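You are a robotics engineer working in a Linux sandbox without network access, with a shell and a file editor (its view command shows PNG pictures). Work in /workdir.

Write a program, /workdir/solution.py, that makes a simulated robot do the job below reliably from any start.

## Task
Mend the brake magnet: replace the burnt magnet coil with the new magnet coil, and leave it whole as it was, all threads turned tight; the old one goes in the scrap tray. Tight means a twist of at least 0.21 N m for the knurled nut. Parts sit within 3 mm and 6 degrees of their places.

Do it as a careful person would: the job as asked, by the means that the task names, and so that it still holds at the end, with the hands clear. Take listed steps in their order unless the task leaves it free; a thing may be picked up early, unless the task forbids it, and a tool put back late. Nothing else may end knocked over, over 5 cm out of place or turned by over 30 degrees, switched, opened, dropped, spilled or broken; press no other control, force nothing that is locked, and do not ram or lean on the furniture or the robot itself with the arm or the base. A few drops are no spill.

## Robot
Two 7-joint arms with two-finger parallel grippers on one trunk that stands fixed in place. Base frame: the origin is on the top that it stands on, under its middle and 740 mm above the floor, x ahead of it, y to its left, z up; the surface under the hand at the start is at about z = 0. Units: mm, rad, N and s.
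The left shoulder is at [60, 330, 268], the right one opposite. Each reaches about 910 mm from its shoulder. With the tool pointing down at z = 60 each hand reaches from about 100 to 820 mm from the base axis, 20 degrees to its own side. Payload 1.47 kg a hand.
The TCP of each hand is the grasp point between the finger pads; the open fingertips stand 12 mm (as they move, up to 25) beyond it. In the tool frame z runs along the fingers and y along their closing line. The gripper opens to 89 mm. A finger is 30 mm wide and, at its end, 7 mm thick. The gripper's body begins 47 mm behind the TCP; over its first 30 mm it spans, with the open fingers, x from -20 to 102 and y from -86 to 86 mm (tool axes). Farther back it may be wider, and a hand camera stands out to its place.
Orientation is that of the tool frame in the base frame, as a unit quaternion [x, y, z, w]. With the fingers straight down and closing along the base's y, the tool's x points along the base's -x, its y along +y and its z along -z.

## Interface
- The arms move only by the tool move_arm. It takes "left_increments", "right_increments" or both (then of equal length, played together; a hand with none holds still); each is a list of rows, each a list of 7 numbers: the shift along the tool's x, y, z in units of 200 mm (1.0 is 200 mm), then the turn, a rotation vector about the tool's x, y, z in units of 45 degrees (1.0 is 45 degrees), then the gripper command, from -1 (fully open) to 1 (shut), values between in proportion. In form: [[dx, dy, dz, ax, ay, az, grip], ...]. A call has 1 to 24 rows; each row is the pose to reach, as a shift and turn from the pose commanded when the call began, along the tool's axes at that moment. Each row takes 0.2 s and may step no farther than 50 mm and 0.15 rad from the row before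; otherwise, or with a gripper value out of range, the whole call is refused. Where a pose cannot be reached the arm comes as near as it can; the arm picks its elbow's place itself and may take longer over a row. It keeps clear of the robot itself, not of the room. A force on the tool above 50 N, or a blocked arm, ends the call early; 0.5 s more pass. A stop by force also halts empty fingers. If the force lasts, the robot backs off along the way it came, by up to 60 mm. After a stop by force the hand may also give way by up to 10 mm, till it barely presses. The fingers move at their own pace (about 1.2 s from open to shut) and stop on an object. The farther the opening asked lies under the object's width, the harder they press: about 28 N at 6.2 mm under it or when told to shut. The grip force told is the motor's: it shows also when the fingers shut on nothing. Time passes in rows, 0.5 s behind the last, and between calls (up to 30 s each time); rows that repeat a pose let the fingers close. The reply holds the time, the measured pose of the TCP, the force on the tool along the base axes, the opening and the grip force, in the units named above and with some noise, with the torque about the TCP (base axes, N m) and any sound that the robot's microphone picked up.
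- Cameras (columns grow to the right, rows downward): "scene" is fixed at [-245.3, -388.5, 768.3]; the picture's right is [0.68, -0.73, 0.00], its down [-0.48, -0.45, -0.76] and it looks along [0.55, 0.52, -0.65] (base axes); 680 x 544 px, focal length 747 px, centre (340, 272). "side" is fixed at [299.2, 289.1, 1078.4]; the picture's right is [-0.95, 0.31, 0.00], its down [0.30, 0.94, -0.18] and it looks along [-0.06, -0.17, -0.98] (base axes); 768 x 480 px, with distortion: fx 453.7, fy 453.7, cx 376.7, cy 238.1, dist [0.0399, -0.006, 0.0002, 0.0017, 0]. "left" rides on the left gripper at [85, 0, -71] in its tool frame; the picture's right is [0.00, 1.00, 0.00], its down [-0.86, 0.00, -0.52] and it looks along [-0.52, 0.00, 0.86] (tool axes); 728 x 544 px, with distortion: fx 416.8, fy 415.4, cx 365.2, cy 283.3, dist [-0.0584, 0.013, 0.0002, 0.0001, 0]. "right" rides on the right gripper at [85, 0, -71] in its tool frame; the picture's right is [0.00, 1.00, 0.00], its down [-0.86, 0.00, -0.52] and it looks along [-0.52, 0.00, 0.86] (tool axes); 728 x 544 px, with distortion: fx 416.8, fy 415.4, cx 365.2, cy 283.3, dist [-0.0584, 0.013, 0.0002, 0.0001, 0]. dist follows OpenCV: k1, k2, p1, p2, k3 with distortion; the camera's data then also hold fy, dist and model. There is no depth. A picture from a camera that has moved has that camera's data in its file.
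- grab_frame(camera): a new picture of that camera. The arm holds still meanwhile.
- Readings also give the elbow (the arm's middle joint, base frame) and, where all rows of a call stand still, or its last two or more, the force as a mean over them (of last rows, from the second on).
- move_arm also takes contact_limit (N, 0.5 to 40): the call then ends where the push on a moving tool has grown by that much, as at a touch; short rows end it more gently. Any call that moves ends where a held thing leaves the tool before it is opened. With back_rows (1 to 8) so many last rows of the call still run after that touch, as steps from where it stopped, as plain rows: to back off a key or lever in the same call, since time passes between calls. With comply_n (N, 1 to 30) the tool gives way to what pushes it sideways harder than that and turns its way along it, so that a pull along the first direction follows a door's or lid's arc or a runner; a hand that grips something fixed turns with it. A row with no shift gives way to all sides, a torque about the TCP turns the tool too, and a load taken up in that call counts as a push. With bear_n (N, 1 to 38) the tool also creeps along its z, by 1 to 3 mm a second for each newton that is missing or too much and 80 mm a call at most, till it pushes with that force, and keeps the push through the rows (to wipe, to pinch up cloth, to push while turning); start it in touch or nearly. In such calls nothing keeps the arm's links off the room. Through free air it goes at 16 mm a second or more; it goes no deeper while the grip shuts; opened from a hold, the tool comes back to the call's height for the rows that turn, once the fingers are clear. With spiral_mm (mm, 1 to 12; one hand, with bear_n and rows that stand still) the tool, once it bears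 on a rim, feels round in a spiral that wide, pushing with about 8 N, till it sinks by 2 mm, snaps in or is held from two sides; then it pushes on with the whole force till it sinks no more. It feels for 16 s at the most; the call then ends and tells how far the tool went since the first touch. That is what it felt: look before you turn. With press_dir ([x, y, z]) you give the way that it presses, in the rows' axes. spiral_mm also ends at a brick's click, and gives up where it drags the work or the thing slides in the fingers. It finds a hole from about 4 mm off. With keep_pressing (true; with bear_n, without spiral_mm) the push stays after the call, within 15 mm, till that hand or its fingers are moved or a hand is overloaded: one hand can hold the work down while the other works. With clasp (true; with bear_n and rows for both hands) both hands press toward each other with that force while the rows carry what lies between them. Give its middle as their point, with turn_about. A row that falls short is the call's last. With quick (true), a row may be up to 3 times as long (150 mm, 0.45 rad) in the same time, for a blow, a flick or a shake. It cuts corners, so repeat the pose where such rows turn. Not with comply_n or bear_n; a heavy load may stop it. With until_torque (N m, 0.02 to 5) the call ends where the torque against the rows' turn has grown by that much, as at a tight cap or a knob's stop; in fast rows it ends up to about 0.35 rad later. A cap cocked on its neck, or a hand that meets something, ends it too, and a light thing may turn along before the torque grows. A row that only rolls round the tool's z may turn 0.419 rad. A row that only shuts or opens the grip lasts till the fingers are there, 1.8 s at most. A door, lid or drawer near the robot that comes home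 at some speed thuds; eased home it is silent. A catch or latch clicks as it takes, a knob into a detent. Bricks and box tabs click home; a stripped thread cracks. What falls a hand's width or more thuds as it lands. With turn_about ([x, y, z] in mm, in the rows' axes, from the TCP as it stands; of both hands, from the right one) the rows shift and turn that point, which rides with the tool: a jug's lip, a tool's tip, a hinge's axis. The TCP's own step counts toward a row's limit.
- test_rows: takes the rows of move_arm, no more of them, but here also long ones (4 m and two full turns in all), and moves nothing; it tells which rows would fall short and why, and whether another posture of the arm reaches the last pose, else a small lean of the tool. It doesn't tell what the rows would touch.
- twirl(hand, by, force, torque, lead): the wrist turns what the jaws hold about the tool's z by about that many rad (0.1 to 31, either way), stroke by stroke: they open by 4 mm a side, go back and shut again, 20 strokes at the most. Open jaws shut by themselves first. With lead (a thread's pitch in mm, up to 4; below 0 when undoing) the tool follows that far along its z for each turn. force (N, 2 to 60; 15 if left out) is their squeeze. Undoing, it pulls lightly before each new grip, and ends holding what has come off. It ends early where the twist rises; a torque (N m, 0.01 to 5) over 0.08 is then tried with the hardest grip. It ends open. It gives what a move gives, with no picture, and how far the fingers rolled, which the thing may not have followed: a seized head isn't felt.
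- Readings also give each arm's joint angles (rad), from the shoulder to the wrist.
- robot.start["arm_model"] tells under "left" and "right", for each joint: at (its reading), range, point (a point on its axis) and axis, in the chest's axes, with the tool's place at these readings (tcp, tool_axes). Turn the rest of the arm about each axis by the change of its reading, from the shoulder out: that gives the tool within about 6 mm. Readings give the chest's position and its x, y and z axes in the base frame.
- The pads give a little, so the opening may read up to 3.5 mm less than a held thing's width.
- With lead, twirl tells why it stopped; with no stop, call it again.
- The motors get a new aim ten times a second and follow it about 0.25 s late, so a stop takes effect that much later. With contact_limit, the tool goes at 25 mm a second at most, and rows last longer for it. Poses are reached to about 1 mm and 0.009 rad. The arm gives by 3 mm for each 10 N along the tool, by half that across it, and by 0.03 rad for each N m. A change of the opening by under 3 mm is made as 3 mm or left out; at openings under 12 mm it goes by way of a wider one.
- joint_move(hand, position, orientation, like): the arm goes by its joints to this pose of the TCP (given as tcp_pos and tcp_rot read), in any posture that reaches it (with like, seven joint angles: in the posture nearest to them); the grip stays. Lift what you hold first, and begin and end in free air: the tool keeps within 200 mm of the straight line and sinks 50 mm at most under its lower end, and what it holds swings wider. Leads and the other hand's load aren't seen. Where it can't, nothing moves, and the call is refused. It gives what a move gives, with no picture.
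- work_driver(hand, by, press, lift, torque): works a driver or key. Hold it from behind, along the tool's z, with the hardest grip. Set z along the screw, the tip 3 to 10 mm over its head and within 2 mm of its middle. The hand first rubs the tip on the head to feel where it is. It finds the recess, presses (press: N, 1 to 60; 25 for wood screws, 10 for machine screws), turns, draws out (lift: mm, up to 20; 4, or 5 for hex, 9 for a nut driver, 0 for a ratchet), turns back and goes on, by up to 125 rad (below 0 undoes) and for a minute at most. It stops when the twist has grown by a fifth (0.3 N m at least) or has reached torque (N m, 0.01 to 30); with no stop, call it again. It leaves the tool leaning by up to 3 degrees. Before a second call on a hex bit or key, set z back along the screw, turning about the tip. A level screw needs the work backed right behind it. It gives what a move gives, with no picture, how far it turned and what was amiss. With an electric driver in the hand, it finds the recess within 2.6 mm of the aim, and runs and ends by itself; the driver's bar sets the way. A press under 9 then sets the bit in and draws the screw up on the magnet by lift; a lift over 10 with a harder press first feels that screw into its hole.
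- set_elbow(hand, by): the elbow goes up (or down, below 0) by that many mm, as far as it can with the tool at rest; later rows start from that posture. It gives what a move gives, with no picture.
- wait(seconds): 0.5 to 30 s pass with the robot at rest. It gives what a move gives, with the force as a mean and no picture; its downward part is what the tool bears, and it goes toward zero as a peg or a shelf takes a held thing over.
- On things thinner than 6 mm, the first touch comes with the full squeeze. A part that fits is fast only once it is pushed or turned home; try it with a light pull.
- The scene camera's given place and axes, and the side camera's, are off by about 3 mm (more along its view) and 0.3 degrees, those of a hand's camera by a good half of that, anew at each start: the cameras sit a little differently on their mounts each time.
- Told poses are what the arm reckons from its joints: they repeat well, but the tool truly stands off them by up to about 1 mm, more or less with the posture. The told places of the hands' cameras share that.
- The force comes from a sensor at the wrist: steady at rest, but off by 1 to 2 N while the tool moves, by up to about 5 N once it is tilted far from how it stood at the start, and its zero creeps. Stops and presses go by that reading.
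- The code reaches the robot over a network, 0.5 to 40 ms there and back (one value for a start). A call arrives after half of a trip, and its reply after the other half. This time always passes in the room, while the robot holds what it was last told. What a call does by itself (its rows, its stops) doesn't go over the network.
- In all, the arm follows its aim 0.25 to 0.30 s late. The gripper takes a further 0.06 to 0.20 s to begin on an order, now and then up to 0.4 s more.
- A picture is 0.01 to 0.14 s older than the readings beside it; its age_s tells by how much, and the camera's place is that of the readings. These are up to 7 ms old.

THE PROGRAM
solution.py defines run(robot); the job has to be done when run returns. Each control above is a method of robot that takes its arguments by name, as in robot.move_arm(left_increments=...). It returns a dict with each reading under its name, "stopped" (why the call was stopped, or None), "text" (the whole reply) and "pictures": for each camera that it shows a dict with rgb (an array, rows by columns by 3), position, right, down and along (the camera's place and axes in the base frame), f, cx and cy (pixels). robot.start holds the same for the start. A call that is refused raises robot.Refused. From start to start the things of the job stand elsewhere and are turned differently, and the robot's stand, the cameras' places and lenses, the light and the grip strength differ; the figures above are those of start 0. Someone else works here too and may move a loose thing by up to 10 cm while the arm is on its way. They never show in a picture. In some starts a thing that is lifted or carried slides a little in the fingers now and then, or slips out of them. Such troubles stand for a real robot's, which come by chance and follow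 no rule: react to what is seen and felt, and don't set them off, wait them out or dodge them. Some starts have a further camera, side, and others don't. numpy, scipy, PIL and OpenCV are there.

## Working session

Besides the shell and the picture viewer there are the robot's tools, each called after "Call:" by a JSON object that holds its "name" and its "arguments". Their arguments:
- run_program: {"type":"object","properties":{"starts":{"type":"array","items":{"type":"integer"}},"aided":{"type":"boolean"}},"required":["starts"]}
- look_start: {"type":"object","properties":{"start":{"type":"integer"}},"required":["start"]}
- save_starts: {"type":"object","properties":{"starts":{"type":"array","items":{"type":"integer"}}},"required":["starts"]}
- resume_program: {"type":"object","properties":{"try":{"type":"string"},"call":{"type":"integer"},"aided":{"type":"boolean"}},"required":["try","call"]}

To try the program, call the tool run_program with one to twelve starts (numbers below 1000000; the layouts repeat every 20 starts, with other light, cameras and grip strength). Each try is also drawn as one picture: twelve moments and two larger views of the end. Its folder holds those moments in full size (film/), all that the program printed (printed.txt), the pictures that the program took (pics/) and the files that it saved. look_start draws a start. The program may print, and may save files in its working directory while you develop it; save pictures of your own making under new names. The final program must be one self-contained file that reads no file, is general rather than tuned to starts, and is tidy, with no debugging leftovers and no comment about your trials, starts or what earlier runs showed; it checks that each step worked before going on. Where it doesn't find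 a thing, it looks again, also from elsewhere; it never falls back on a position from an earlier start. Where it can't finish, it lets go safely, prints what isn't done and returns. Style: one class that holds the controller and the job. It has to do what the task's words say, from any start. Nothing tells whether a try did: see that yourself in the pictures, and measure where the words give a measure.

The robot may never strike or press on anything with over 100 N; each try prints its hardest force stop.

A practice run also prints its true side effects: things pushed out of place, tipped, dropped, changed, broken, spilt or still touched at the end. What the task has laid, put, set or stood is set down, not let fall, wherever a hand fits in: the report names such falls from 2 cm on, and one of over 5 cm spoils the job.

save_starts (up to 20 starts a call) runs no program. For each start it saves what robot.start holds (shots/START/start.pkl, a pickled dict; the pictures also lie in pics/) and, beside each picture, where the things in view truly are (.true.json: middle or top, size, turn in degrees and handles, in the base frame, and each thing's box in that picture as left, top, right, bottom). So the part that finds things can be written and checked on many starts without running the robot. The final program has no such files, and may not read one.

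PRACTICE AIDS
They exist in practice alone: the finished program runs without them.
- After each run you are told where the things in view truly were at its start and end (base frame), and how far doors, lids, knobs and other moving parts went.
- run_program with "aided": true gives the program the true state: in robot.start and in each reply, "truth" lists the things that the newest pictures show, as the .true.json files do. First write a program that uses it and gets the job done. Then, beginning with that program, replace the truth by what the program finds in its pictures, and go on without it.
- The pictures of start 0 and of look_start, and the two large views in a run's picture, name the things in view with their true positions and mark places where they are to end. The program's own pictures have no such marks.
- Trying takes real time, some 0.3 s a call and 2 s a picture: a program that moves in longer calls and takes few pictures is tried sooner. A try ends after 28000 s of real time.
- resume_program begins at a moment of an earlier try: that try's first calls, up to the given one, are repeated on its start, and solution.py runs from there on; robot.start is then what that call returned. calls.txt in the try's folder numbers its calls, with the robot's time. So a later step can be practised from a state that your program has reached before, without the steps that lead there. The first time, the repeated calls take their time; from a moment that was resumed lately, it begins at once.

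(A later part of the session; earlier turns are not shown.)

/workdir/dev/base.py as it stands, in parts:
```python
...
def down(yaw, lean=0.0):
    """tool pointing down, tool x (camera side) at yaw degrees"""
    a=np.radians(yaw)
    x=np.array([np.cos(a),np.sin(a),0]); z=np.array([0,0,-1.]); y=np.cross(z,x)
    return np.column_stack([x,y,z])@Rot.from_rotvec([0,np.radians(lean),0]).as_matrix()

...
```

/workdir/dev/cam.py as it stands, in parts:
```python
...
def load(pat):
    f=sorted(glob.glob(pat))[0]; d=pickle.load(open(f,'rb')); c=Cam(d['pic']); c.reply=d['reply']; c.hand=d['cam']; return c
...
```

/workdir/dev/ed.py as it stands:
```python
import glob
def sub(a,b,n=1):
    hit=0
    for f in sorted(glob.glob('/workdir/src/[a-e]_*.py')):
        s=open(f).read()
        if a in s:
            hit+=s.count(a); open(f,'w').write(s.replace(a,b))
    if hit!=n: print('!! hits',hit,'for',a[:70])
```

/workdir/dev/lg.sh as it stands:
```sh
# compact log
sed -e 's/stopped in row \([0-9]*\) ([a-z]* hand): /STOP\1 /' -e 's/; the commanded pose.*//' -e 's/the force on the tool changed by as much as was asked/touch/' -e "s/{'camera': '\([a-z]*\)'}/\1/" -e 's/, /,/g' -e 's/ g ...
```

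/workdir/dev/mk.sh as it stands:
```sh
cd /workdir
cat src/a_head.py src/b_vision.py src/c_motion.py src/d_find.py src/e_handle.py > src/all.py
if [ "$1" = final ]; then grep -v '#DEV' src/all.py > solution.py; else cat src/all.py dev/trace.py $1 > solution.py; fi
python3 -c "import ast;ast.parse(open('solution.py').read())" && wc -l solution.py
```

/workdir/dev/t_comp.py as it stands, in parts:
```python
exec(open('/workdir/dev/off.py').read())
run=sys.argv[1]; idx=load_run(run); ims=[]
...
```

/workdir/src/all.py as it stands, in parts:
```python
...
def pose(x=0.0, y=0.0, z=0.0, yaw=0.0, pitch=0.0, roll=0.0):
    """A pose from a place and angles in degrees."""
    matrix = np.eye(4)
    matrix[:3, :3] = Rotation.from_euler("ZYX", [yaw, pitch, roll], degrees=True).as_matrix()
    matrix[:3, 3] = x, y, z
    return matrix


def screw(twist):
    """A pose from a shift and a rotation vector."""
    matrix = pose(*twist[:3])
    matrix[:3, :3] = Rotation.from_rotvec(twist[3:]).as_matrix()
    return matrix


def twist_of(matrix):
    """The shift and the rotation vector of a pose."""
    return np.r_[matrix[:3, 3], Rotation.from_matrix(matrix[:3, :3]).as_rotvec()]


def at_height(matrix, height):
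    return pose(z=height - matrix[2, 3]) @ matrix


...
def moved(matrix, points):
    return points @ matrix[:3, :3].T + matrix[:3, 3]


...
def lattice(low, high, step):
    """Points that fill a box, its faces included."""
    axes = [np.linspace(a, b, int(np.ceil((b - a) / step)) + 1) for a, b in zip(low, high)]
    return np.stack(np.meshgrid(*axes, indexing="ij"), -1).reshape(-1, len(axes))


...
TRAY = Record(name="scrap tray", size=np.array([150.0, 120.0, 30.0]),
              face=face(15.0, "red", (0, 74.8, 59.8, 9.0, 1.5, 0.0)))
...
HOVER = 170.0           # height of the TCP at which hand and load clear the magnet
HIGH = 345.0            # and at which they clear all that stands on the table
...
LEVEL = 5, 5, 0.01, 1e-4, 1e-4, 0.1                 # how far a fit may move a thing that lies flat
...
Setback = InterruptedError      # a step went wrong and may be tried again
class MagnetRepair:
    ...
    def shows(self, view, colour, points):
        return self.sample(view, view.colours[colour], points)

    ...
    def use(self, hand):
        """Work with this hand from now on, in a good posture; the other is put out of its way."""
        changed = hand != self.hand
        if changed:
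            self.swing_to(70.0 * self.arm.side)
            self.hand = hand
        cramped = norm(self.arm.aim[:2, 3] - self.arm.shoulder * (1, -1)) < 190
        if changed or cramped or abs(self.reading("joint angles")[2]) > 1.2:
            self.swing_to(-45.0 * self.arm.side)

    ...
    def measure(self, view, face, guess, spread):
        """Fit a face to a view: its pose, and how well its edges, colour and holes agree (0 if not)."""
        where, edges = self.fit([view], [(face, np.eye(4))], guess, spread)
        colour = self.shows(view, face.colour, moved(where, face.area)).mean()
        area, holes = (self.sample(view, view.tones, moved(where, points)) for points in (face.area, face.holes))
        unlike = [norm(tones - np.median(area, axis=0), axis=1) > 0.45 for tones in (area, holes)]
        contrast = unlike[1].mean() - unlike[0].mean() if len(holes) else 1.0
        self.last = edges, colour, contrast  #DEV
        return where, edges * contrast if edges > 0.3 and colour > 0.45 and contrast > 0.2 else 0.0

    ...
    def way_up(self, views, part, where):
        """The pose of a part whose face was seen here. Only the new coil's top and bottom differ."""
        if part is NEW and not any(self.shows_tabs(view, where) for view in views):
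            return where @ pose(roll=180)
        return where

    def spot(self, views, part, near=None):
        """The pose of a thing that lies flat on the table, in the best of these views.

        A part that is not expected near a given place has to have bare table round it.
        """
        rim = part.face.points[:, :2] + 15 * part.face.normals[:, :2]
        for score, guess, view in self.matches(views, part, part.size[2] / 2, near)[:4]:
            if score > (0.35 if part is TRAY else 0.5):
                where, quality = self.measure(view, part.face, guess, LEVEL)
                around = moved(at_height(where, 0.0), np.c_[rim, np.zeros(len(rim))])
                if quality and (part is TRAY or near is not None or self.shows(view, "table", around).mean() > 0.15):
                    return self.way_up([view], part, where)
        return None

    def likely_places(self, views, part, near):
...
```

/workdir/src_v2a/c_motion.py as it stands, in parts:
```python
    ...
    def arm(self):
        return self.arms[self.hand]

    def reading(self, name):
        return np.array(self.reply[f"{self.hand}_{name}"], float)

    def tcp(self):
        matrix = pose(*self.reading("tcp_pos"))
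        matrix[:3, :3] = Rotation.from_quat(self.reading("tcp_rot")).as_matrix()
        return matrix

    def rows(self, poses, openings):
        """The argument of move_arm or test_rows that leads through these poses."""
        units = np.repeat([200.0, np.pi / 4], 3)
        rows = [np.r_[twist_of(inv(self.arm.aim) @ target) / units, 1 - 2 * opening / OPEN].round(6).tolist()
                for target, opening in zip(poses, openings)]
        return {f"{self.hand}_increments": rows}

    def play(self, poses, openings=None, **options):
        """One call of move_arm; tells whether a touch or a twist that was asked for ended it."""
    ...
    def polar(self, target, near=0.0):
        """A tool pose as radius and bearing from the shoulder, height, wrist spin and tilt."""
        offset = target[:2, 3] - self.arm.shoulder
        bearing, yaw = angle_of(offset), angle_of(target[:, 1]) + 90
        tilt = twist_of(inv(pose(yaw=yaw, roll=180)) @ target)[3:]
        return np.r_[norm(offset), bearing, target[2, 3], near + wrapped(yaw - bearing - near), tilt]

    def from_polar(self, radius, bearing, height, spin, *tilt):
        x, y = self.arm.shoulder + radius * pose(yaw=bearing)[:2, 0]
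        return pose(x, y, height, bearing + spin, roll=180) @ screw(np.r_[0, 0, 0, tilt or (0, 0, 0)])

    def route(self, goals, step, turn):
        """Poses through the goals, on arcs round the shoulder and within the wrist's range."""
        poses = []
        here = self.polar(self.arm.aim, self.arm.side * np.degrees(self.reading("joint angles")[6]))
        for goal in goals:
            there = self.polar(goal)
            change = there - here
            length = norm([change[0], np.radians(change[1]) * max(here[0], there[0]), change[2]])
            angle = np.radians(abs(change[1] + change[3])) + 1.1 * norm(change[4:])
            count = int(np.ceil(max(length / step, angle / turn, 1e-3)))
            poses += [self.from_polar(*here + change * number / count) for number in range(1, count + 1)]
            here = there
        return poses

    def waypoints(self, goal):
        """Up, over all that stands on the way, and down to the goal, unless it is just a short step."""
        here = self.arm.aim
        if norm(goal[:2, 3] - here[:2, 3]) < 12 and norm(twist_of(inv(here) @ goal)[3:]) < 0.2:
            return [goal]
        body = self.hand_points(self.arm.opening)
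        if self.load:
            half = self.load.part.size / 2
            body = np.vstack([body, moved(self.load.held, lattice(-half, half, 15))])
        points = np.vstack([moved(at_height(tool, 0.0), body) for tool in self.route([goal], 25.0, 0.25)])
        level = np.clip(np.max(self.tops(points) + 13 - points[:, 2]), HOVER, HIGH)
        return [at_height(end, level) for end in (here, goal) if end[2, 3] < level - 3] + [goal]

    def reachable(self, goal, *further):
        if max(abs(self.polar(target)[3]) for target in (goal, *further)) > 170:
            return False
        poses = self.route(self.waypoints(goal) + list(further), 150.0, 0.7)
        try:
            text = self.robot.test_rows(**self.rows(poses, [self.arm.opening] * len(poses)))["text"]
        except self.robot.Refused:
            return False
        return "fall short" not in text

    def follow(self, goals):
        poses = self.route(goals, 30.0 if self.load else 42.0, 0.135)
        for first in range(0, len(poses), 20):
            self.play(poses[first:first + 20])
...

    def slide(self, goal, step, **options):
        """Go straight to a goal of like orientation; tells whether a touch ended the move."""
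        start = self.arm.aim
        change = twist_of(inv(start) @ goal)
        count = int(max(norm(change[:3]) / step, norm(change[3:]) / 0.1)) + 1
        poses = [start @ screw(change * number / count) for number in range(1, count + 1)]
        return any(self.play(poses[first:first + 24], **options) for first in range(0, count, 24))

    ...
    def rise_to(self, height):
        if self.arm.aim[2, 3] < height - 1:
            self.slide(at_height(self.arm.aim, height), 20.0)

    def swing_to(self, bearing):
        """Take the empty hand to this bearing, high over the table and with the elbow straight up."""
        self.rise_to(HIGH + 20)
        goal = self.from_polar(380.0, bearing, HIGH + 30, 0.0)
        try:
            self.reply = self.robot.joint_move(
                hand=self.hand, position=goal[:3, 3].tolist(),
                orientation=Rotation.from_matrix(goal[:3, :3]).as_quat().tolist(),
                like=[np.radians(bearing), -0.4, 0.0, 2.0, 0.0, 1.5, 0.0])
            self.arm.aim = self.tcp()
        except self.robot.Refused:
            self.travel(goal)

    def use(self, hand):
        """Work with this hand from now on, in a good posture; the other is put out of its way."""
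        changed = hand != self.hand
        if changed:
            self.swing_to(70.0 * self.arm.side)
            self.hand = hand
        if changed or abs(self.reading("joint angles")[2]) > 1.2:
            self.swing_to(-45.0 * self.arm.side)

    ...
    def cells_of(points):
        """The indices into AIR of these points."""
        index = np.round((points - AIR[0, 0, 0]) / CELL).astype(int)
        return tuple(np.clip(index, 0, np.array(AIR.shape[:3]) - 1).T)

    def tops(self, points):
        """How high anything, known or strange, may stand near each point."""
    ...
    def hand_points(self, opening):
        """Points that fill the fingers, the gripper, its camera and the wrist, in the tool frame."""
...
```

View /workdir/view/m.png

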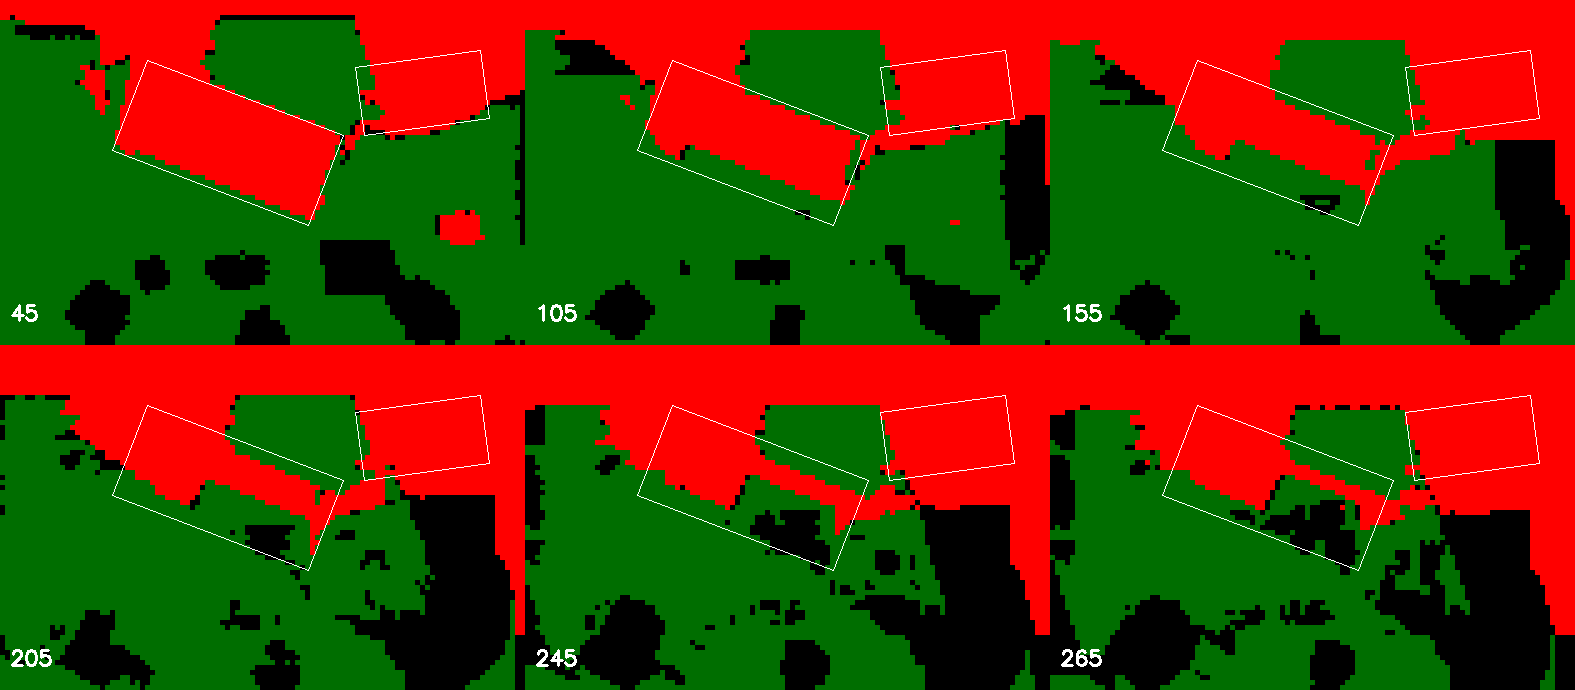

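```bash
cd /workdir && cat > /tmp/e5.py <<'E'
import sys; sys.path.insert(0,'/workdir/dev')
from ed import sub
s=open('/workdir/src/c_motion.py').read()
a=s.index('    def route('); b=s.index('    def slide(')
s=s[:a]+'''    def route(self, goals, step, turn):
        """Poses through the goals, on arcs round the shoulder and within the wrist's range."""
        poses = []
        here = self.polar(self.arm.aim, self.arm.side * np.degrees(self.reading("joint angles")[6]))
        for goal in goals:
            there = self.polar(goal)
            change = there - here
            length = norm([change[0], np.radians(change[1]) * max(here[0], there[0]), change[2]])
            angle = np.radians(abs(change[1] + change[3])) + 1.1 * norm(change[4:])
            count = int(max(length / step, angle / turn) + 0.98)
            poses += [self.from_polar(*here + change * number / count) for number in range(1, count + 1)]
            here = there
        return poses[:-1] + goals[-1:]

    def drawn_in(self, tool):
        """A tool pose, shifted toward the middle of the table till it can turn clear of the other arm."""
        while norm(tool[:2, 3] - self.arm.shoulder * (1, -1)) < 260:
            way = (280, 0) - tool[:2, 3]
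            tool = pose(*10 * way / norm(way)) @ tool
        return tool

    def over_all(self, goals):
        """Waypoints that lead up, through the goals over all that stands on the way, and down."""
        body = self.hand_points(self.arm.opening)
        if self.load:
            half = self.load.part.size / 2
            body = np.vstack([body, moved(self.load.held, lattice(-half, half, 15))])
        points = np.vstack([moved(at_height(tool, 0.0), body) for tool in self.route(goals, 25.0, 0.25)])
        level = np.clip(np.max(self.tops(points) + 13 - points[:, 2]), HOVER, HIGH)
        return [at_height(tool, max(level, tool[2, 3])) for tool in (self.arm.aim, *goals)] + goals[-1:]

    def ways_to(self, goal):
        """Lists of waypoints to a goal: the direct one, and a detour if the other arm is near."""
        here = self.arm.aim
        if norm(goal[:2, 3] - here[:2, 3]) < 12 and norm(twist_of(inv(here) @ goal)[3:]) < 0.2:
            return [[goal]]
        detour = [self.drawn_in(here), self.drawn_in(goal), goal]
        near_other_arm = detour[0] is not here or detour[1] is not goal
        return [self.over_all(goals) for goals in ([goal], detour)[:1 + near_other_arm]]

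    def can_follow(self, goals):
        poses = self.route(goals, 150.0, 0.7)
        try:
            text = self.robot.test_rows(**self.rows(poses, [self.arm.opening] * len(poses)))["text"]
        except self.robot.Refused:
            return False
        return "fall short" not in text

    def reachable(self, goal, *further):
        return (max(abs(self.polar(target)[3]) for target in (goal, *further)) < 170
                and any(self.can_follow(way + list(further)) for way in self.ways_to(goal)))

    def follow(self, goals):
        """Go through the goals; slowly and ready to stop where the air has not been seen to be free."""
        body = self.hand_points(self.arm.opening)
        route = self.route(goals, 30.0 if self.load else 42.0, 0.135)
        if len(route) > 6 and abs(self.reading("joint angles")[2]) > 0.45:
            self.reply = self.robot.set_elbow(hand=self.hand, by=150)
        for doubtful, poses in groupby(route, lambda tool: self.strange[self.cells_of(moved(tool, body))].any()):
            poses = list(poses)
            if doubtful:
                held_up = any(self.slide(tool, 3.0, contact_limit=7) for tool in poses)
            else:
                held_up = any(self.play(poses[first:first + 20]) for first in range(0, len(poses), 20))
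            if held_up:
                raise Setback("the hand was held up on its way")

    def travel(self, goal):
        """Go through free air. What the arm then reads keeps the commanded pose in step."""
        for _ in range(3):
            ways = self.ways_to(goal)
            self.follow(ways[0] if len(ways) == 1 or self.can_follow(ways[0]) else ways[1])
            gap = twist_of(inv(goal) @ self.tcp())
            if norm(gap[:3]) < 3 and norm(gap[3:]) < 0.03:
                self.arm.aim = goal @ screw(0.25 * gap)
                return
            self.arm.aim = self.tcp()
        raise Setback("the arm did not get where it was sent")

'''+s[b:]
open('/workdir/src/c_motion.py','w').write(s)
sub('''        self.rise_to(HIGH + 20)
        goal = self.from_polar(380.0''','''        if self.arm.aim[2, 3] < HIGH - 5:
            self.travel(self.drawn_in(self.arm.aim))
        self.rise_to(HIGH + 20)
        goal = self.from_polar(380.0''')
sub('''        cramped = norm(self.arm.aim[:2, 3] - self.arm.shoulder * (1, -1)) < 190
        if changed or cramped or abs''','''        if changed or abs''')
sub('if edges > 0.3 and colour > 0.45','if edges > 0.2 and colour > 0.45')
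sub('''            if score > (0.35 if part is TRAY else 0.5):
                where, quality = self.measure(view, part.face, guess, LEVEL)
                around = moved(at_height(where, 0.0), np.c_[rim, np.zeros(len(rim))])
                if quality and (part is TRAY or near is not None or self.shows(view, "table", around).mean() > 0.15):
                    return self.way_up([view], part, where)
''','''            where, quality = self.measure(view, part.face, guess, LEVEL)
            around = moved(at_height(where, 0.0), np.c_[rim, np.zeros(len(rim))])
            sure = score > 0.45 and self.shows(view, "table", around).mean() > 0.15
            if quality > (0.2 if near is not None else 0.3) and (sure or near is not None or part is TRAY):
                return self.way_up([view], part, where)
''')
E
python3 /tmp/e5.py; grep -n 'waypoints' src/[a-e]_*.py; sh dev/mk.sh
```

```text
src/c_motion.py:102:        """Lists of waypoints to a goal: the direct one, and a detour if the other arm is near."""
1411 solution.py
```

Call:
{"name": "run_program", "arguments": {"starts": [111,11,15,2], "aided": true}}

```text
start 111: the program ran to its end; ended at 526 s after 337 calls; force stops 0; side effects: none; picture: runs/027_start111/film.png
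truly, at the start (base frame, mm): magnet coil middle [137.0, 220.0, 24.0], turned -67.0 degrees; keeper bar middle [145.0, 50.0, 94.0], turned -90.0 degrees; knurled nut middle [145.0, 50.0, 109.0], turned -90.0 degrees; burnt magnet coil middle [145.0, 50.0, 58.0], turned -90.0 degrees; scrap tray top [150.0, -200.0, 4.0], turned -90.0 degrees; brake motor middle [499.0, -320.0, 82.0], turned -82.0 degrees; leaflet middle [399.0, 69.0, 133.0], turned -111.0 degrees; hook-up chart middle [796.0, -190.0, 183.0], turned 90.0 degrees
truly, at the end (base frame, mm): magnet coil middle [145.0, 51.0, 58.0], turned -90.0 degrees; keeper bar middle [145.0, 50.0, 94.0], turned -90.0 degrees; knurled nut middle [145.0, 50.0, 109.0], turned 48.0 degrees; burnt magnet coil middle [158.0, -164.0, 28.0], turned -90.0 degrees; scrap tray top [150.0, -200.0, 4.0], turned -90.0 degrees; leaflet middle [399.0, 69.0, 133.0], turned -111.0 degrees; scrap tray middle [150.0, -200.0, 15.0], turned -90.0 degrees
the nut took a twist of 0.31 N m

start 11: the program ran to its end; ended at 594 s after 358 calls; force stops 0; side effects: none; picture: runs/027_start11/film.png
truly, at the start (base frame, mm): magnet coil middle [137.0, 220.0, 24.0], turned -67.0 degrees; keeper bar middle [145.0, 50.0, 94.0], turned -90.0 degrees; knurled nut middle [145.0, 50.0, 109.0], turned -90.0 degrees; burnt magnet coil middle [145.0, 50.0, 58.0], turned -90.0 degrees; scrap tray top [150.0, -200.0, 4.0], turned -90.0 degrees; brake motor middle [499.0, -320.0, 82.0], turned -82.0 degrees; leaflet middle [399.0, 69.0, 133.0], turned -111.0 degrees; hook-up chart middle [796.0, -190.0, 183.0], turned 90.0 degrees
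truly, at the end (base frame, mm): magnet coil middle [145.0, 50.0, 58.0], turned -90.0 degrees; keeper bar middle [145.0, 50.0, 94.0], turned -90.0 degrees; knurled nut middle [145.0, 50.0, 109.0], turned 47.0 degrees; burnt magnet coil middle [158.0, -163.0, 28.0], turned -90.0 degrees; scrap tray top [150.0, -200.0, 4.0], turned -90.0 degrees; leaflet middle [399.0, 69.0, 133.0], turned -111.0 degrees; scrap tray middle [150.0, -200.0, 15.0], turned -90.0 degrees
the nut took a twist of 0.41 N m

start 15: the program ran to its end; ended at 537 s after 309 calls; force stops 0; side effects: none; picture: runs/027_start15/film.png
truly, at the start (base frame, mm): magnet coil middle [67.0, 153.0, 24.0], turned 102.0 degrees; keeper bar middle [195.0, 100.0, 94.0], turned -90.0 degrees; knurled nut middle [195.0, 100.0, 109.0], turned -90.0 degrees; burnt magnet coil middle [195.0, 100.0, 58.0], turned -90.0 degrees; scrap tray top [200.0, -150.0, 4.0], turned -90.0 degrees; leaflet middle [488.0, 318.0, 133.0], turned -102.0 degrees; brake motor middle [548.0, -270.0, 82.0], turned -82.0 degrees
truly, at the end (base frame, mm): magnet coil middle [195.0, 100.0, 58.0], turned 90.0 degrees; keeper bar middle [195.0, 100.0, 94.0], turned -90.0 degrees; knurled nut middle [195.0, 100.0, 109.0], turned 50.0 degrees; burnt magnet coil middle [208.0, -150.0, 28.0], turned -90.0 degrees; scrap tray top [200.0, -150.0, 4.0], turned -90.0 degrees; scrap tray middle [200.0, -150.0, 15.0], turned -90.0 degrees; leaflet middle [488.0, 318.0, 133.0], turned -102.0 degrees
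trying again: the keeper bar slipped out of the fingers
trying again: the keeper bar slipped out of the fingers
the nut took a twist of 0.33 N m

start 2: the program ran to its end; ended at 1729 s after 1163 calls; force stops 0; side effects: none; picture: runs/027_start2/film.png
truly, at the start (base frame, mm): magnet coil middle [184.0, 199.0, 24.0], turned 171.0 degrees; keeper bar middle [195.0, 50.0, 94.0], turned -90.0 degrees; knurled nut middle [195.0, 50.0, 109.0], turned -90.0 degrees; burnt magnet coil middle [195.0, 50.0, 58.0], turned -90.0 degrees; scrap tray top [200.0, -200.0, 4.0], turned -90.0 degrees; leaflet middle [452.0, 187.0, 133.0], turned -89.0 degrees; scrap tray middle [200.0, -200.0, 15.0], turned -90.0 degrees; brake motor middle [549.0, -320.0, 82.0], turned -82.0 degrees
truly, at the end (base frame, mm): magnet coil middle [196.0, 50.0, 58.0], turned 90.0 degrees; keeper bar middle [195.0, 50.0, 94.0], turned -90.0 degrees; knurled nut middle [195.0, 49.0, 109.0], turned -41.0 degrees; burnt magnet coil middle [207.0, -182.0, 28.0], turned -90.0 degrees; scrap tray top [200.0, -200.0, 4.0], turned -90.0 degrees; leaflet middle [452.0, 187.0, 133.0], turned -89.0 degrees; scrap tray middle [200.0, -200.0, 15.0], turned -90.0 degrees
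trying again: the knurled nut slipped out of the fingers
trying again: the new coil slipped out of the fingers
trying again: the keeper bar was missed
trying again: the nut took a twist of only 0.02 N m
trying again: the nut took a twist of only 0.02 N m
trying again: the nut took a twist of only 0.02 N m
trying again: the nut took a twist of only 0.02 N m
trying again: the nut took a twist of only 0.01 N m
trying again: the nut took a twist of only 0.01 N m
trying again: the nut took a twist of only 0.02 N m
trying again: the nut took a twist of only 0.03 N m
trying again: the nut took a twist of only 0.02 N m
trying again: the nut took a twist of only 0.01 N m
stopped: it went wrong too often
not done: screw the nut on tight
```

```bash
cd /workdir && sh dev/lg.sh runs/027_start2 260 | awk '/done: put the keeper bar back/{f=1} /only 0.02/{n++} n>=1&&/only/{print;exit} f' | grep -v 'test reach' | cut -c1-230
```

```text
done: put the keeper bar back
   grip right [-0.    0.   19.5   2.22  2.22  0.  ] 29.0 True 0.23985800630244128
  .282 432s r jaws<approach<pick<fetch n1 p=[195.4,47.6,169.9] yaw=90.0 t=0 F=[0.0,-0.1,-0.1] Tz=-0.01 w=42.7 q3=0.3
  .283 434s r travel<approach<pick<fetch n8 p=[290.4,180.0,170.1] yaw=90.0 t=0 F=[0.1,-0.2,0.1] Tz=-0.01 w=42.7 q3=0.3
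  .284 pic right picture<approach<pick<fetch
  .285 435s r travel<approach<pick<fetch n1 p=[291.2,180.6,170.1] yaw=90.0 t=0 F=[0.2,-0.1,0.0] Tz=-0.01 w=42.7 q3=0.3
  .286 441s r slide<pick<fetch<bring_over_stud n24 p=[290.5,181.3,26.3] yaw=90.1 t=0 F=[0.2,-0.3,0.2] Tz=-0.02 w=42.7 q3=0.2
  .287 442s r jaws<pick<fetch<bring_over_stud n1 p=[290.5,181.1,26.7] yaw=90.1 t=0 F=[0.0,-0.2,0.2] Tz=-0.01 w=29.3 q3=0.2
  .289 445s r slide<lift<pick<fetch n12 p=[290.5,180.9,170.6] yaw=90.1 t=0 F=[0.4,0.0,-0.3] Tz=-0.01 w=29.3 q3=0.3
  .291 450s r travel<bring_over_stud<set_nut_on_stud<screw_nut_on n20 p=[194.5,48.7,175.6] yaw=239.1 t=0 F=[0.2,0.0,-0.8] Tz=-0.01 w=29.3 q3=0.5
  .292 pic right picture<see_in_hand<regauge<bring_over_stud
   TRUE held [ 0.81 -0.   19.6 ] 180
   in hand knurled nut [-0.32  0.35  1.48 -0.   -2.23 -0.  ] 0.82
   held [-0.22  0.35 21.2 ] [ 0.04 -0.   -1.  ]
  .293 451s r travel<bring_over_stud<set_nut_on_stud<screw_nut_on n1 p=[195.3,49.2,151.9] yaw=239.2 t=2 F=[0.1,0.2,-0.5] Tz=0.0 w=29.3 q3=0.5
  .294 453s r slide<lower<set_nut_on_stud<screw_nut_on n9 p=[195.3,50.0,140.7] yaw=239.2 t=2 F=[1.3,1.5,0.1] Tz=-0.02 w=29.3 q3=0.5 STOP9 touch
  .295 454s r slide<lower<set_nut_on_stud<screw_nut_on n4 p=[195.7,50.4,140.1] yaw=239.2 t=2 F=[2.2,3.3,-2.0] Tz=-0.02 w=29.3 q3=0.5 STOP3 touch
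  .296 473s r feel_in<set_nut_on_stud<screw_nut_on n3 p=[195.7,51.1,128.0] yaw=239.7 t=3 F=[1.9,1.3,3.4] Tz=-0.02 w=29.3 q3=0.5 the right tool went since the first touch: [-0.2,0.9,-0.8]
   entered -2.189155759406759
  .297 475s r jaws<let_go<set_nut_on_stud<screw_nut_on n1 p=[195.7,51.0,127.9] yaw=239.7 t=3 F=[0.1,-0.1,-0.1] Tz=-0.02 w=42.7 q3=0.5
  .298 476s r slide<let_go<set_nut_on_stud<screw_nut_on n2 p=[196.4,51.0,168.9] yaw=239.7 t=3 F=[0.0,-0.1,0.0] Tz=-0.02 w=42.7 q3=0.5
  .299 477s r jaws<nut_rise<screw_nut_on n1 p=[196.2,51.4,168.8] yaw=239.7 t=3 F=[0.0,0.0,0.0] Tz=-0.02 w=40.1 q3=0.5
  .300 478s r travel<nut_rise<screw_nut_on n0 p=[196.2,51.4,168.8] yaw=239.7 t=3 F=[0.1,0.0,0.0] Tz=-0.02 w=40.1 q3=0.5 right hand out of reach,approached as far as the arm can: row 1
  .301 482s r travel<nut_rise<screw_nut_on n20 p=[195.0,49.1,168.1] yaw=90.3 t=1 F=[0.2,-0.1,0.2] Tz=-0.01 w=40.1 q3=0.7
  .302 486s r travel<nut_rise<screw_nut_on n16 p=[194.2,47.7,168.8] yaw=-29.0 t=0 F=[0.7,-0.2,0.2] Tz=-0.02 w=40.1 q3=1.0
  .303 pic right picture<nut_rise<screw_nut_on
   rise 0.31234481457723007 0.7094890116193161
  .304 487s r jaws<straddle_nut<take_nut<screw_nut_on n1 p=[194.2,47.6,168.8] yaw=-28.7 t=0 F=[0.3,-0.1,0.1] Tz=-0.02 w=40.1 q3=1.0
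  .305 488s r travel<straddle_nut<take_nut<screw_nut_on n0 p=[194.0,47.7,168.7] yaw=-28.7 t=0 F=[0.1,-0.1,0.1] Tz=-0.01 w=40.1 q3=0.7 right hand out of reach,approached as far as the arm can: row 1
  .306 493s r travel<straddle_nut<take_nut<screw_nut_on n20 p=[194.6,47.9,168.8] yaw=119.7 t=0 F=[0.5,-0.3,0.1] Tz=-0.02 w=40.1 q3=0.5
  .307 494s r travel<straddle_nut<take_nut<screw_nut_on n5 p=[193.9,47.7,147.9] yaw=149.4 t=0 F=[0.2,-0.3,0.1] Tz=-0.03 w=40.1 q3=0.4
  .308 496s r slide<lower<straddle_nut<take_nut n5 p=[194.4,48.1,127.8] yaw=149.4 t=0 F=[0.1,-0.3,0.1] Tz=-0.02 w=40.1 q3=0.5
  .309 497s r jaws<take_nut<screw_nut_on n1 p=[194.6,49.2,128.4] yaw=149.3 t=0 F=[1.7,2.6,0.0] Tz=-0.02 w=29.3 q3=0.5
  .310 499s r screw_nut_on n8 p=[194.7,49.2,128.3] yaw=-29.0 t=0 F=[0.8,3.5,1.4] Tz=-0.01 w=29.3 q3=0.6
  .311 503s r take_nut<screw_nut_on n10 p=[194.6,49.1,128.0] yaw=149.1 t=0 F=[1.4,2.2,0.2] Tz=-0.02 w=29.3 q3=0.5
  .312 505s r screw_nut_on n8 p=[195.0,48.9,128.1] yaw=-29.0 t=0 F=[1.4,2.2,2.5] Tz=-0.04 w=29.3 q3=0.6
  .313 507s r jaws<straddle_nut<take_nut<screw_nut_on n1 p=[194.2,48.3,126.7] yaw=-29.0 t=0 F=[0.2,0.0,0.1] Tz=-0.01 w=40.1 q3=0.6
  .314 507s r straddle_nut<take_nut<screw_nut_on n0 p=[194.3,48.4,126.8] yaw=-29.0 t=0 F=[0.2,-0.1,0.1] Tz=-0.01 w=40.1 q3=0.6 right hand out of reach,approached as far as the arm can: row 1
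  .315 512s r straddle_nut<take_nut<screw_nut_on n20 p=[194.3,48.4,127.1] yaw=126.3 t=0 F=[0.1,-0.1,0.1] Tz=-0.02 w=40.1 q3=0.5
  .316 513s r straddle_nut<take_nut<screw_nut_on n3 p=[194.6,48.4,127.0] yaw=149.1 t=0 F=[0.1,-0.1,0.1] Tz=-0.01 w=40.1 q3=0.5
  .317 514s r jaws<take_nut<screw_nut_on n1 p=[194.8,49.0,128.4] yaw=149.1 t=0 F=[1.3,2.4,0.4] Tz=0.0 w=29.3 q3=0.5
  .318 517s r screw_nut_on n8 p=[194.4,49.2,128.3] yaw=-29.0 t=0 F=[1.2,3.7,1.9] Tz=-0.02 w=29.3 q3=0.7
  .319 518s r jaws<straddle_nut<take_nut<screw_nut_on n1 p=[194.3,49.2,128.3] yaw=-29.3 t=0 F=[0.3,0.0,0.2] Tz=-0.03 w=40.1 q3=0.7
  .320 519s r straddle_nut<take_nut<screw_nut_on n0 p=[194.4,49.2,128.3] yaw=-29.3 t=0 F=[0.3,0.1,0.1] Tz=-0.03 w=40.1 q3=0.7 right hand out of reach,approached as far as the arm can: row 1
  .321 524s r straddle_nut<take_nut<screw_nut_on n20 p=[194.6,48.3,127.2] yaw=126.3 t=0 F=[0.1,-0.1,0.2] Tz=-0.02 w=40.1 q3=0.5
  .322 525s r straddle_nut<take_nut<screw_nut_on n3 p=[194.8,47.6,127.1] yaw=149.3 t=0 F=[0.2,-0.1,0.2] Tz=-0.02 w=40.1 q3=0.5
  .323 526s r jaws<take_nut<screw_nut_on n1 p=[194.6,49.0,127.5] yaw=149.4 t=0 F=[0.9,4.1,0.0] Tz=0.0 w=29.3 q3=0.5
  .324 528s r screw_nut_on n8 p=[195.2,48.8,127.7] yaw=-28.8 t=0 F=[0.6,2.8,1.5] Tz=-0.02 w=29.3 q3=0.7
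  .325 530s r jaws<straddle_nut<take_nut<screw_nut_on n1 p=[194.5,47.9,127.1] yaw=-29.0 t=0 F=[0.3,-0.1,0.2] Tz=-0.02 w=40.1 q3=0.7
  .326 530s r straddle_nut<take_nut<screw_nut_on n0 p=[194.4,47.8,127.1] yaw=-29.0 t=0 F=[0.1,0.0,0.0] Tz=-0.02 w=40.1 q3=0.7 right hand out of reach,approached as far as the arm can: row 1
  .327 535s r straddle_nut<take_nut<screw_nut_on n20 p=[194.5,48.3,126.9] yaw=126.3 t=0 F=[0.3,-0.3,0.1] Tz=-0.02 w=40.1 q3=0.5
  .328 536s r straddle_nut<take_nut<screw_nut_on n3 p=[194.3,48.3,127.6] yaw=149.3 t=0 F=[0.1,-0.2,0.2] Tz=-0.02 w=40.1 q3=0.5
  .329 537s r jaws<take_nut<screw_nut_on n1 p=[194.7,49.1,128.3] yaw=149.1 t=0 F=[1.3,2.3,0.2] Tz=-0.02 w=28.8 q3=0.5
  .330 540s r screw_nut_on n8 p=[195.1,48.8,128.2] yaw=-29.0 t=0 F=[1.7,2.3,2.0] Tz=-0.03 w=28.8 q3=0.7
  .331 540s r jaws<tighten<screw_nut_on n1 p=[194.4,48.2,126.9] yaw=-29.0 t=0 F=[0.2,-0.2,0.0] Tz=-0.01 w=40.1 q3=0.7
  .332 541s r jaws<straddle_nut<take_nut<tighten n1 p=[194.4,48.3,127.0] yaw=-29.0 t=0 F=[0.2,-0.1,-0.1] Tz=-0.01 w=40.1 q3=0.7
  .333 542s r straddle_nut<take_nut<tighten<screw_nut_on n0 p=[194.4,48.3,127.0] yaw=-29.0 t=0 F=[0.2,-0.2,0.0] Tz=-0.01 w=40.1 q3=0.7 right hand out of reach,approached as far as the arm can: row 1
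  .334 547s r straddle_nut<take_nut<tighten<screw_nut_on n20 p=[194.3,48.1,127.2] yaw=125.9 t=0 F=[0.1,0.0,0.2] Tz=0.0 w=40.1 q3=0.5
  .335 548s r straddle_nut<take_nut<tighten<screw_nut_on n3 p=[194.5,48.1,127.2] yaw=149.3 t=0 F=[0.2,-0.3,0.1] Tz=-0.02 w=40.1 q3=0.5
  .336 549s r jaws<take_nut<tighten<screw_nut_on n1 p=[194.6,49.0,127.8] yaw=149.3 t=0 F=[1.2,2.5,0.0] Tz=-0.02 w=28.3 q3=0.5
  .337 553s r tighten<screw_nut_on n17 p=[194.5,49.0,127.8] yaw=23.1 t=0 F=[1.6,1.9,1.1] Tz=-0.02 w=28.3 q3=0.6
  .338 554s r tighten<screw_nut_on n1 p=[194.5,49.0,127.8] yaw=19.1 t=0 F=[2.1,3.0,0.2] Tz=-0.01 w=28.3 q3=0.6
  .339 554s r tighten<screw_nut_on n1 p=[194.6,49.0,127.9] yaw=15.1 t=0 F=[0.8,4.0,-0.1] Tz=-0.02 w=28.3 q3=0.6
  .340 555s r tighten<screw_nut_on n1 p=[194.6,48.9,127.9] yaw=11.4 t=0 F=[1.2,4.4,0.1] Tz=-0.01 w=28.3 q3=0.6
  .341 556s r tighten<screw_nut_on n1 p=[194.5,49.0,128.0] yaw=7.2 t=0 F=[1.4,3.9,0.2] Tz=-0.01 w=28.3 q3=0.7
  .342 557s r tighten<screw_nut_on n1 p=[194.5,49.0,128.0] yaw=3.0 t=0 F=[1.5,4.0,0.2] Tz=0.0 w=28.3 q3=0.7
  .343 558s r tighten<screw_nut_on n1 p=[194.4,48.9,128.1] yaw=-0.6 t=0 F=[1.4,4.7,0.2] Tz=-0.01 w=28.3 q3=0.7
  .344 558s r tighten<screw_nut_on n1 p=[194.6,48.9,128.2] yaw=-4.8 t=0 F=[1.5,4.1,0.2] Tz=-0.02 w=28.3 q3=0.7
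  .345 559s r tighten<screw_nut_on n1 p=[194.6,49.0,127.8] yaw=-8.9 t=0 F=[1.9,3.3,0.2] Tz=-0.02 w=28.3 q3=0.7
  .346 560s r tighten<screw_nut_on n1 p=[194.8,48.8,128.0] yaw=-12.9 t=0 F=[0.6,3.2,0.3] Tz=-0.01 w=28.3 q3=0.7
  .347 560s r tighten<screw_nut_on n1 p=[194.6,48.9,127.9] yaw=-16.6 t=0 F=[1.8,3.0,0.2] Tz=-0.01 w=28.3 q3=0.7
  .348 562s r jaws<tighten<screw_nut_on n1 p=[194.1,48.5,127.7] yaw=-16.6 t=0 F=[0.1,-0.1,0.2] Tz=-0.01 w=40.1 q3=0.7
  .349 562s r jaws<straddle_nut<take_nut<tighten n1 p=[194.1,48.5,127.7] yaw=-16.6 t=0 F=[0.2,-0.3,0.1] Tz=-0.02 w=40.1 q3=0.7
  .350 563s r straddle_nut<take_nut<tighten<screw_nut_on n0 p=[194.1,48.5,127.7] yaw=-16.6 t=0 F=[0.2,-0.1,0.2] Tz=-0.01 w=40.1 q3=0.7 right hand out of reach,approached as far as the arm can: row 1
  .351 568s r straddle_nut<take_nut<tighten<screw_nut_on n20 p=[194.1,48.3,127.2] yaw=134.2 t=0 F=[0.1,-0.3,0.1] Tz=-0.01 w=40.1 q3=0.5
  .352 569s r straddle_nut<take_nut<tighten<screw_nut_on n2 p=[194.1,48.2,127.3] yaw=149.1 t=0 F=[0.0,-0.1,0.3] Tz=-0.02 w=40.1 q3=0.5
  .353 570s r jaws<take_nut<tighten<screw_nut_on n1 p=[194.6,49.0,127.5] yaw=149.1 t=0 F=[0.7,3.2,0.2] Tz=-0.02 w=29.3 q3=0.5
  .354 574s r tighten<screw_nut_on n17 p=[195.1,49.3,127.8] yaw=23.4 t=0 F=[2.0,1.5,0.0] Tz=-0.02 w=29.3 q3=0.6
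  .355 575s r tighten<screw_nut_on n1 p=[195.0,49.4,127.8] yaw=19.1 t=0 F=[1.8,2.0,0.1] Tz=-0.03 w=29.3 q3=0.6
  .356 576s r tighten<screw_nut_on n1 p=[195.0,49.2,127.8] yaw=15.1 t=0 F=[1.1,3.7,0.1] Tz=-0.01 w=29.3 q3=0.6
  .357 576s r tighten<screw_nut_on n1 p=[195.0,49.3,127.9] yaw=11.1 t=0 F=[2.0,2.4,0.2] Tz=-0.02 w=29.3 q3=0.6
  .358 577s r tighten<screw_nut_on n1 p=[194.9,49.3,127.9] yaw=7.2 t=0 F=[2.2,2.8,0.0] Tz=-0.01 w=29.3 q3=0.7
  .359 578s r tighten<screw_nut_on n1 p=[194.9,49.3,128.0] yaw=3.2 t=0 F=[2.5,2.6,0.4] Tz=0.0 w=29.3 q3=0.7
  .360 578s r tighten<screw_nut_on n1 p=[195.0,49.3,128.1] yaw=-0.9 t=0 F=[1.4,3.0,0.1] Tz=-0.01 w=29.3 q3=0.7
  .361 579s r tighten<screw_nut_on n1 p=[194.9,49.3,128.1] yaw=-4.8 t=0 F=[2.0,2.4,0.1] Tz=-0.01 w=29.3 q3=0.7
  .362 580s r tighten<screw_nut_on n1 p=[194.8,49.2,128.1] yaw=-8.9 t=0 F=[1.8,2.3,-0.1] Tz=0.0 w=29.3 q3=0.7
  .363 581s r tighten<screw_nut_on n1 p=[194.8,49.2,128.1] yaw=-13.0 t=0 F=[1.7,2.6,0.2] Tz=-0.02 w=29.3 q3=0.7
  .364 582s r tighten<screw_nut_on n1 p=[194.8,49.2,128.2] yaw=-16.8 t=0 F=[1.9,1.8,0.0] Tz=-0.02 w=29.3 q3=0.7
  .365 582s r jaws<tighten<screw_nut_on n1 p=[193.9,47.8,127.7] yaw=-16.9 t=0 F=[0.2,-0.1,0.0] Tz=-0.02 w=40.3 q3=0.7
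  .366 583s r jaws<straddle_nut<take_nut<tighten n1 p=[193.9,47.9,127.7] yaw=-16.8 t=0 F=[0.1,-0.1,0.1] Tz=-0.02 w=40.3 q3=0.7
  .367 584s r straddle_nut<take_nut<tighten<screw_nut_on n0 p=[193.9,47.8,127.7] yaw=-16.8 t=0 F=[0.1,-0.2,0.1] Tz=-0.02 w=40.3 q3=0.7 right hand out of reach,approached as far as the arm can: row 1
  .368 589s r straddle_nut<take_nut<tighten<screw_nut_on n20 p=[194.3,47.9,127.4] yaw=134.1 t=0 F=[0.3,-0.1,0.0] Tz=0.0 w=40.3 q3=0.5
  .369 590s r straddle_nut<take_nut<tighten<screw_nut_on n2 p=[194.7,47.9,127.3] yaw=149.1 t=0 F=[0.1,-0.2,0.0] Tz=-0.02 w=40.3 q3=0.5
  .370 591s r jaws<take_nut<tighten<screw_nut_on n1 p=[195.1,48.7,127.8] yaw=149.0 t=0 F=[1.9,2.0,0.0] Tz=-0.02 w=29.3 q3=0.5
  .371 595s r tighten<screw_nut_on n17 p=[194.6,48.8,128.1] yaw=23.1 t=0 F=[1.0,4.2,0.0] Tz=-0.02 w=29.3 q3=0.6
  .372 596s r tighten<screw_nut_on n1 p=[194.5,48.8,128.1] yaw=19.0 t=0 F=[0.7,4.2,0.0] Tz=0.0 w=29.3 q3=0.6
  .373 596s r tighten<screw_nut_on n1 p=[194.6,48.8,127.8] yaw=15.1 t=0 F=[1.5,3.7,0.0] Tz=-0.02 w=29.3 q3=0.6
  .374 597s r tighten<screw_nut_on n1 p=[194.4,48.9,127.9] yaw=11.0 t=0 F=[1.3,4.1,0.1] Tz=-0.02 w=29.3 q3=0.7
  .375 598s r tighten<screw_nut_on n1 p=[194.4,48.9,128.0] yaw=7.3 t=0 F=[1.6,4.1,-0.1] Tz=-0.01 w=29.3 q3=0.7
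  .376 598s r tighten<screw_nut_on n1 p=[194.6,48.9,128.2] yaw=3.1 t=0 F=[1.6,3.6,-0.1] Tz=-0.01 w=29.3 q3=0.7
  .377 599s r tighten<screw_nut_on n1 p=[194.6,48.8,128.0] yaw=-0.9 t=0 F=[0.7,3.4,0.3] Tz=-0.02 w=29.3 q3=0.7
  .378 600s r tighten<screw_nut_on n1 p=[194.5,49.0,128.0] yaw=-5.0 t=0 F=[1.1,5.0,-0.1] Tz=-0.02 w=29.3 q3=0.7
  .379 601s r tighten<screw_nut_on n1 p=[194.5,48.9,128.1] yaw=-8.8 t=0 F=[0.9,4.0,-0.1] Tz=-0.02 w=29.3 q3=0.7
  .380 602s r tighten<screw_nut_on n1 p=[194.6,49.0,128.2] yaw=-12.9 t=0 F=[1.3,3.8,0.0] Tz=-0.01 w=29.3 q3=0.7
  .381 602s r tighten<screw_nut_on n1 p=[194.4,49.0,128.2] yaw=-16.9 t=0 F=[1.5,3.9,-0.1] Tz=-0.01 w=29.3 q3=0.7
  .382 604s r jaws<screw_nut_on n1 p=[194.3,49.0,128.0] yaw=-17.0 t=0 F=[0.1,0.0,-0.1] Tz=-0.01 w=40.1 q3=0.7
  .383 605s r slide<screw_nut_on n3 p=[193.9,47.7,169.0] yaw=-17.0 t=0 F=[0.1,-0.2,-0.1] Tz=-0.02 w=40.1 q3=0.7
trying again: the nut took a twist of only 0.02 N m
```

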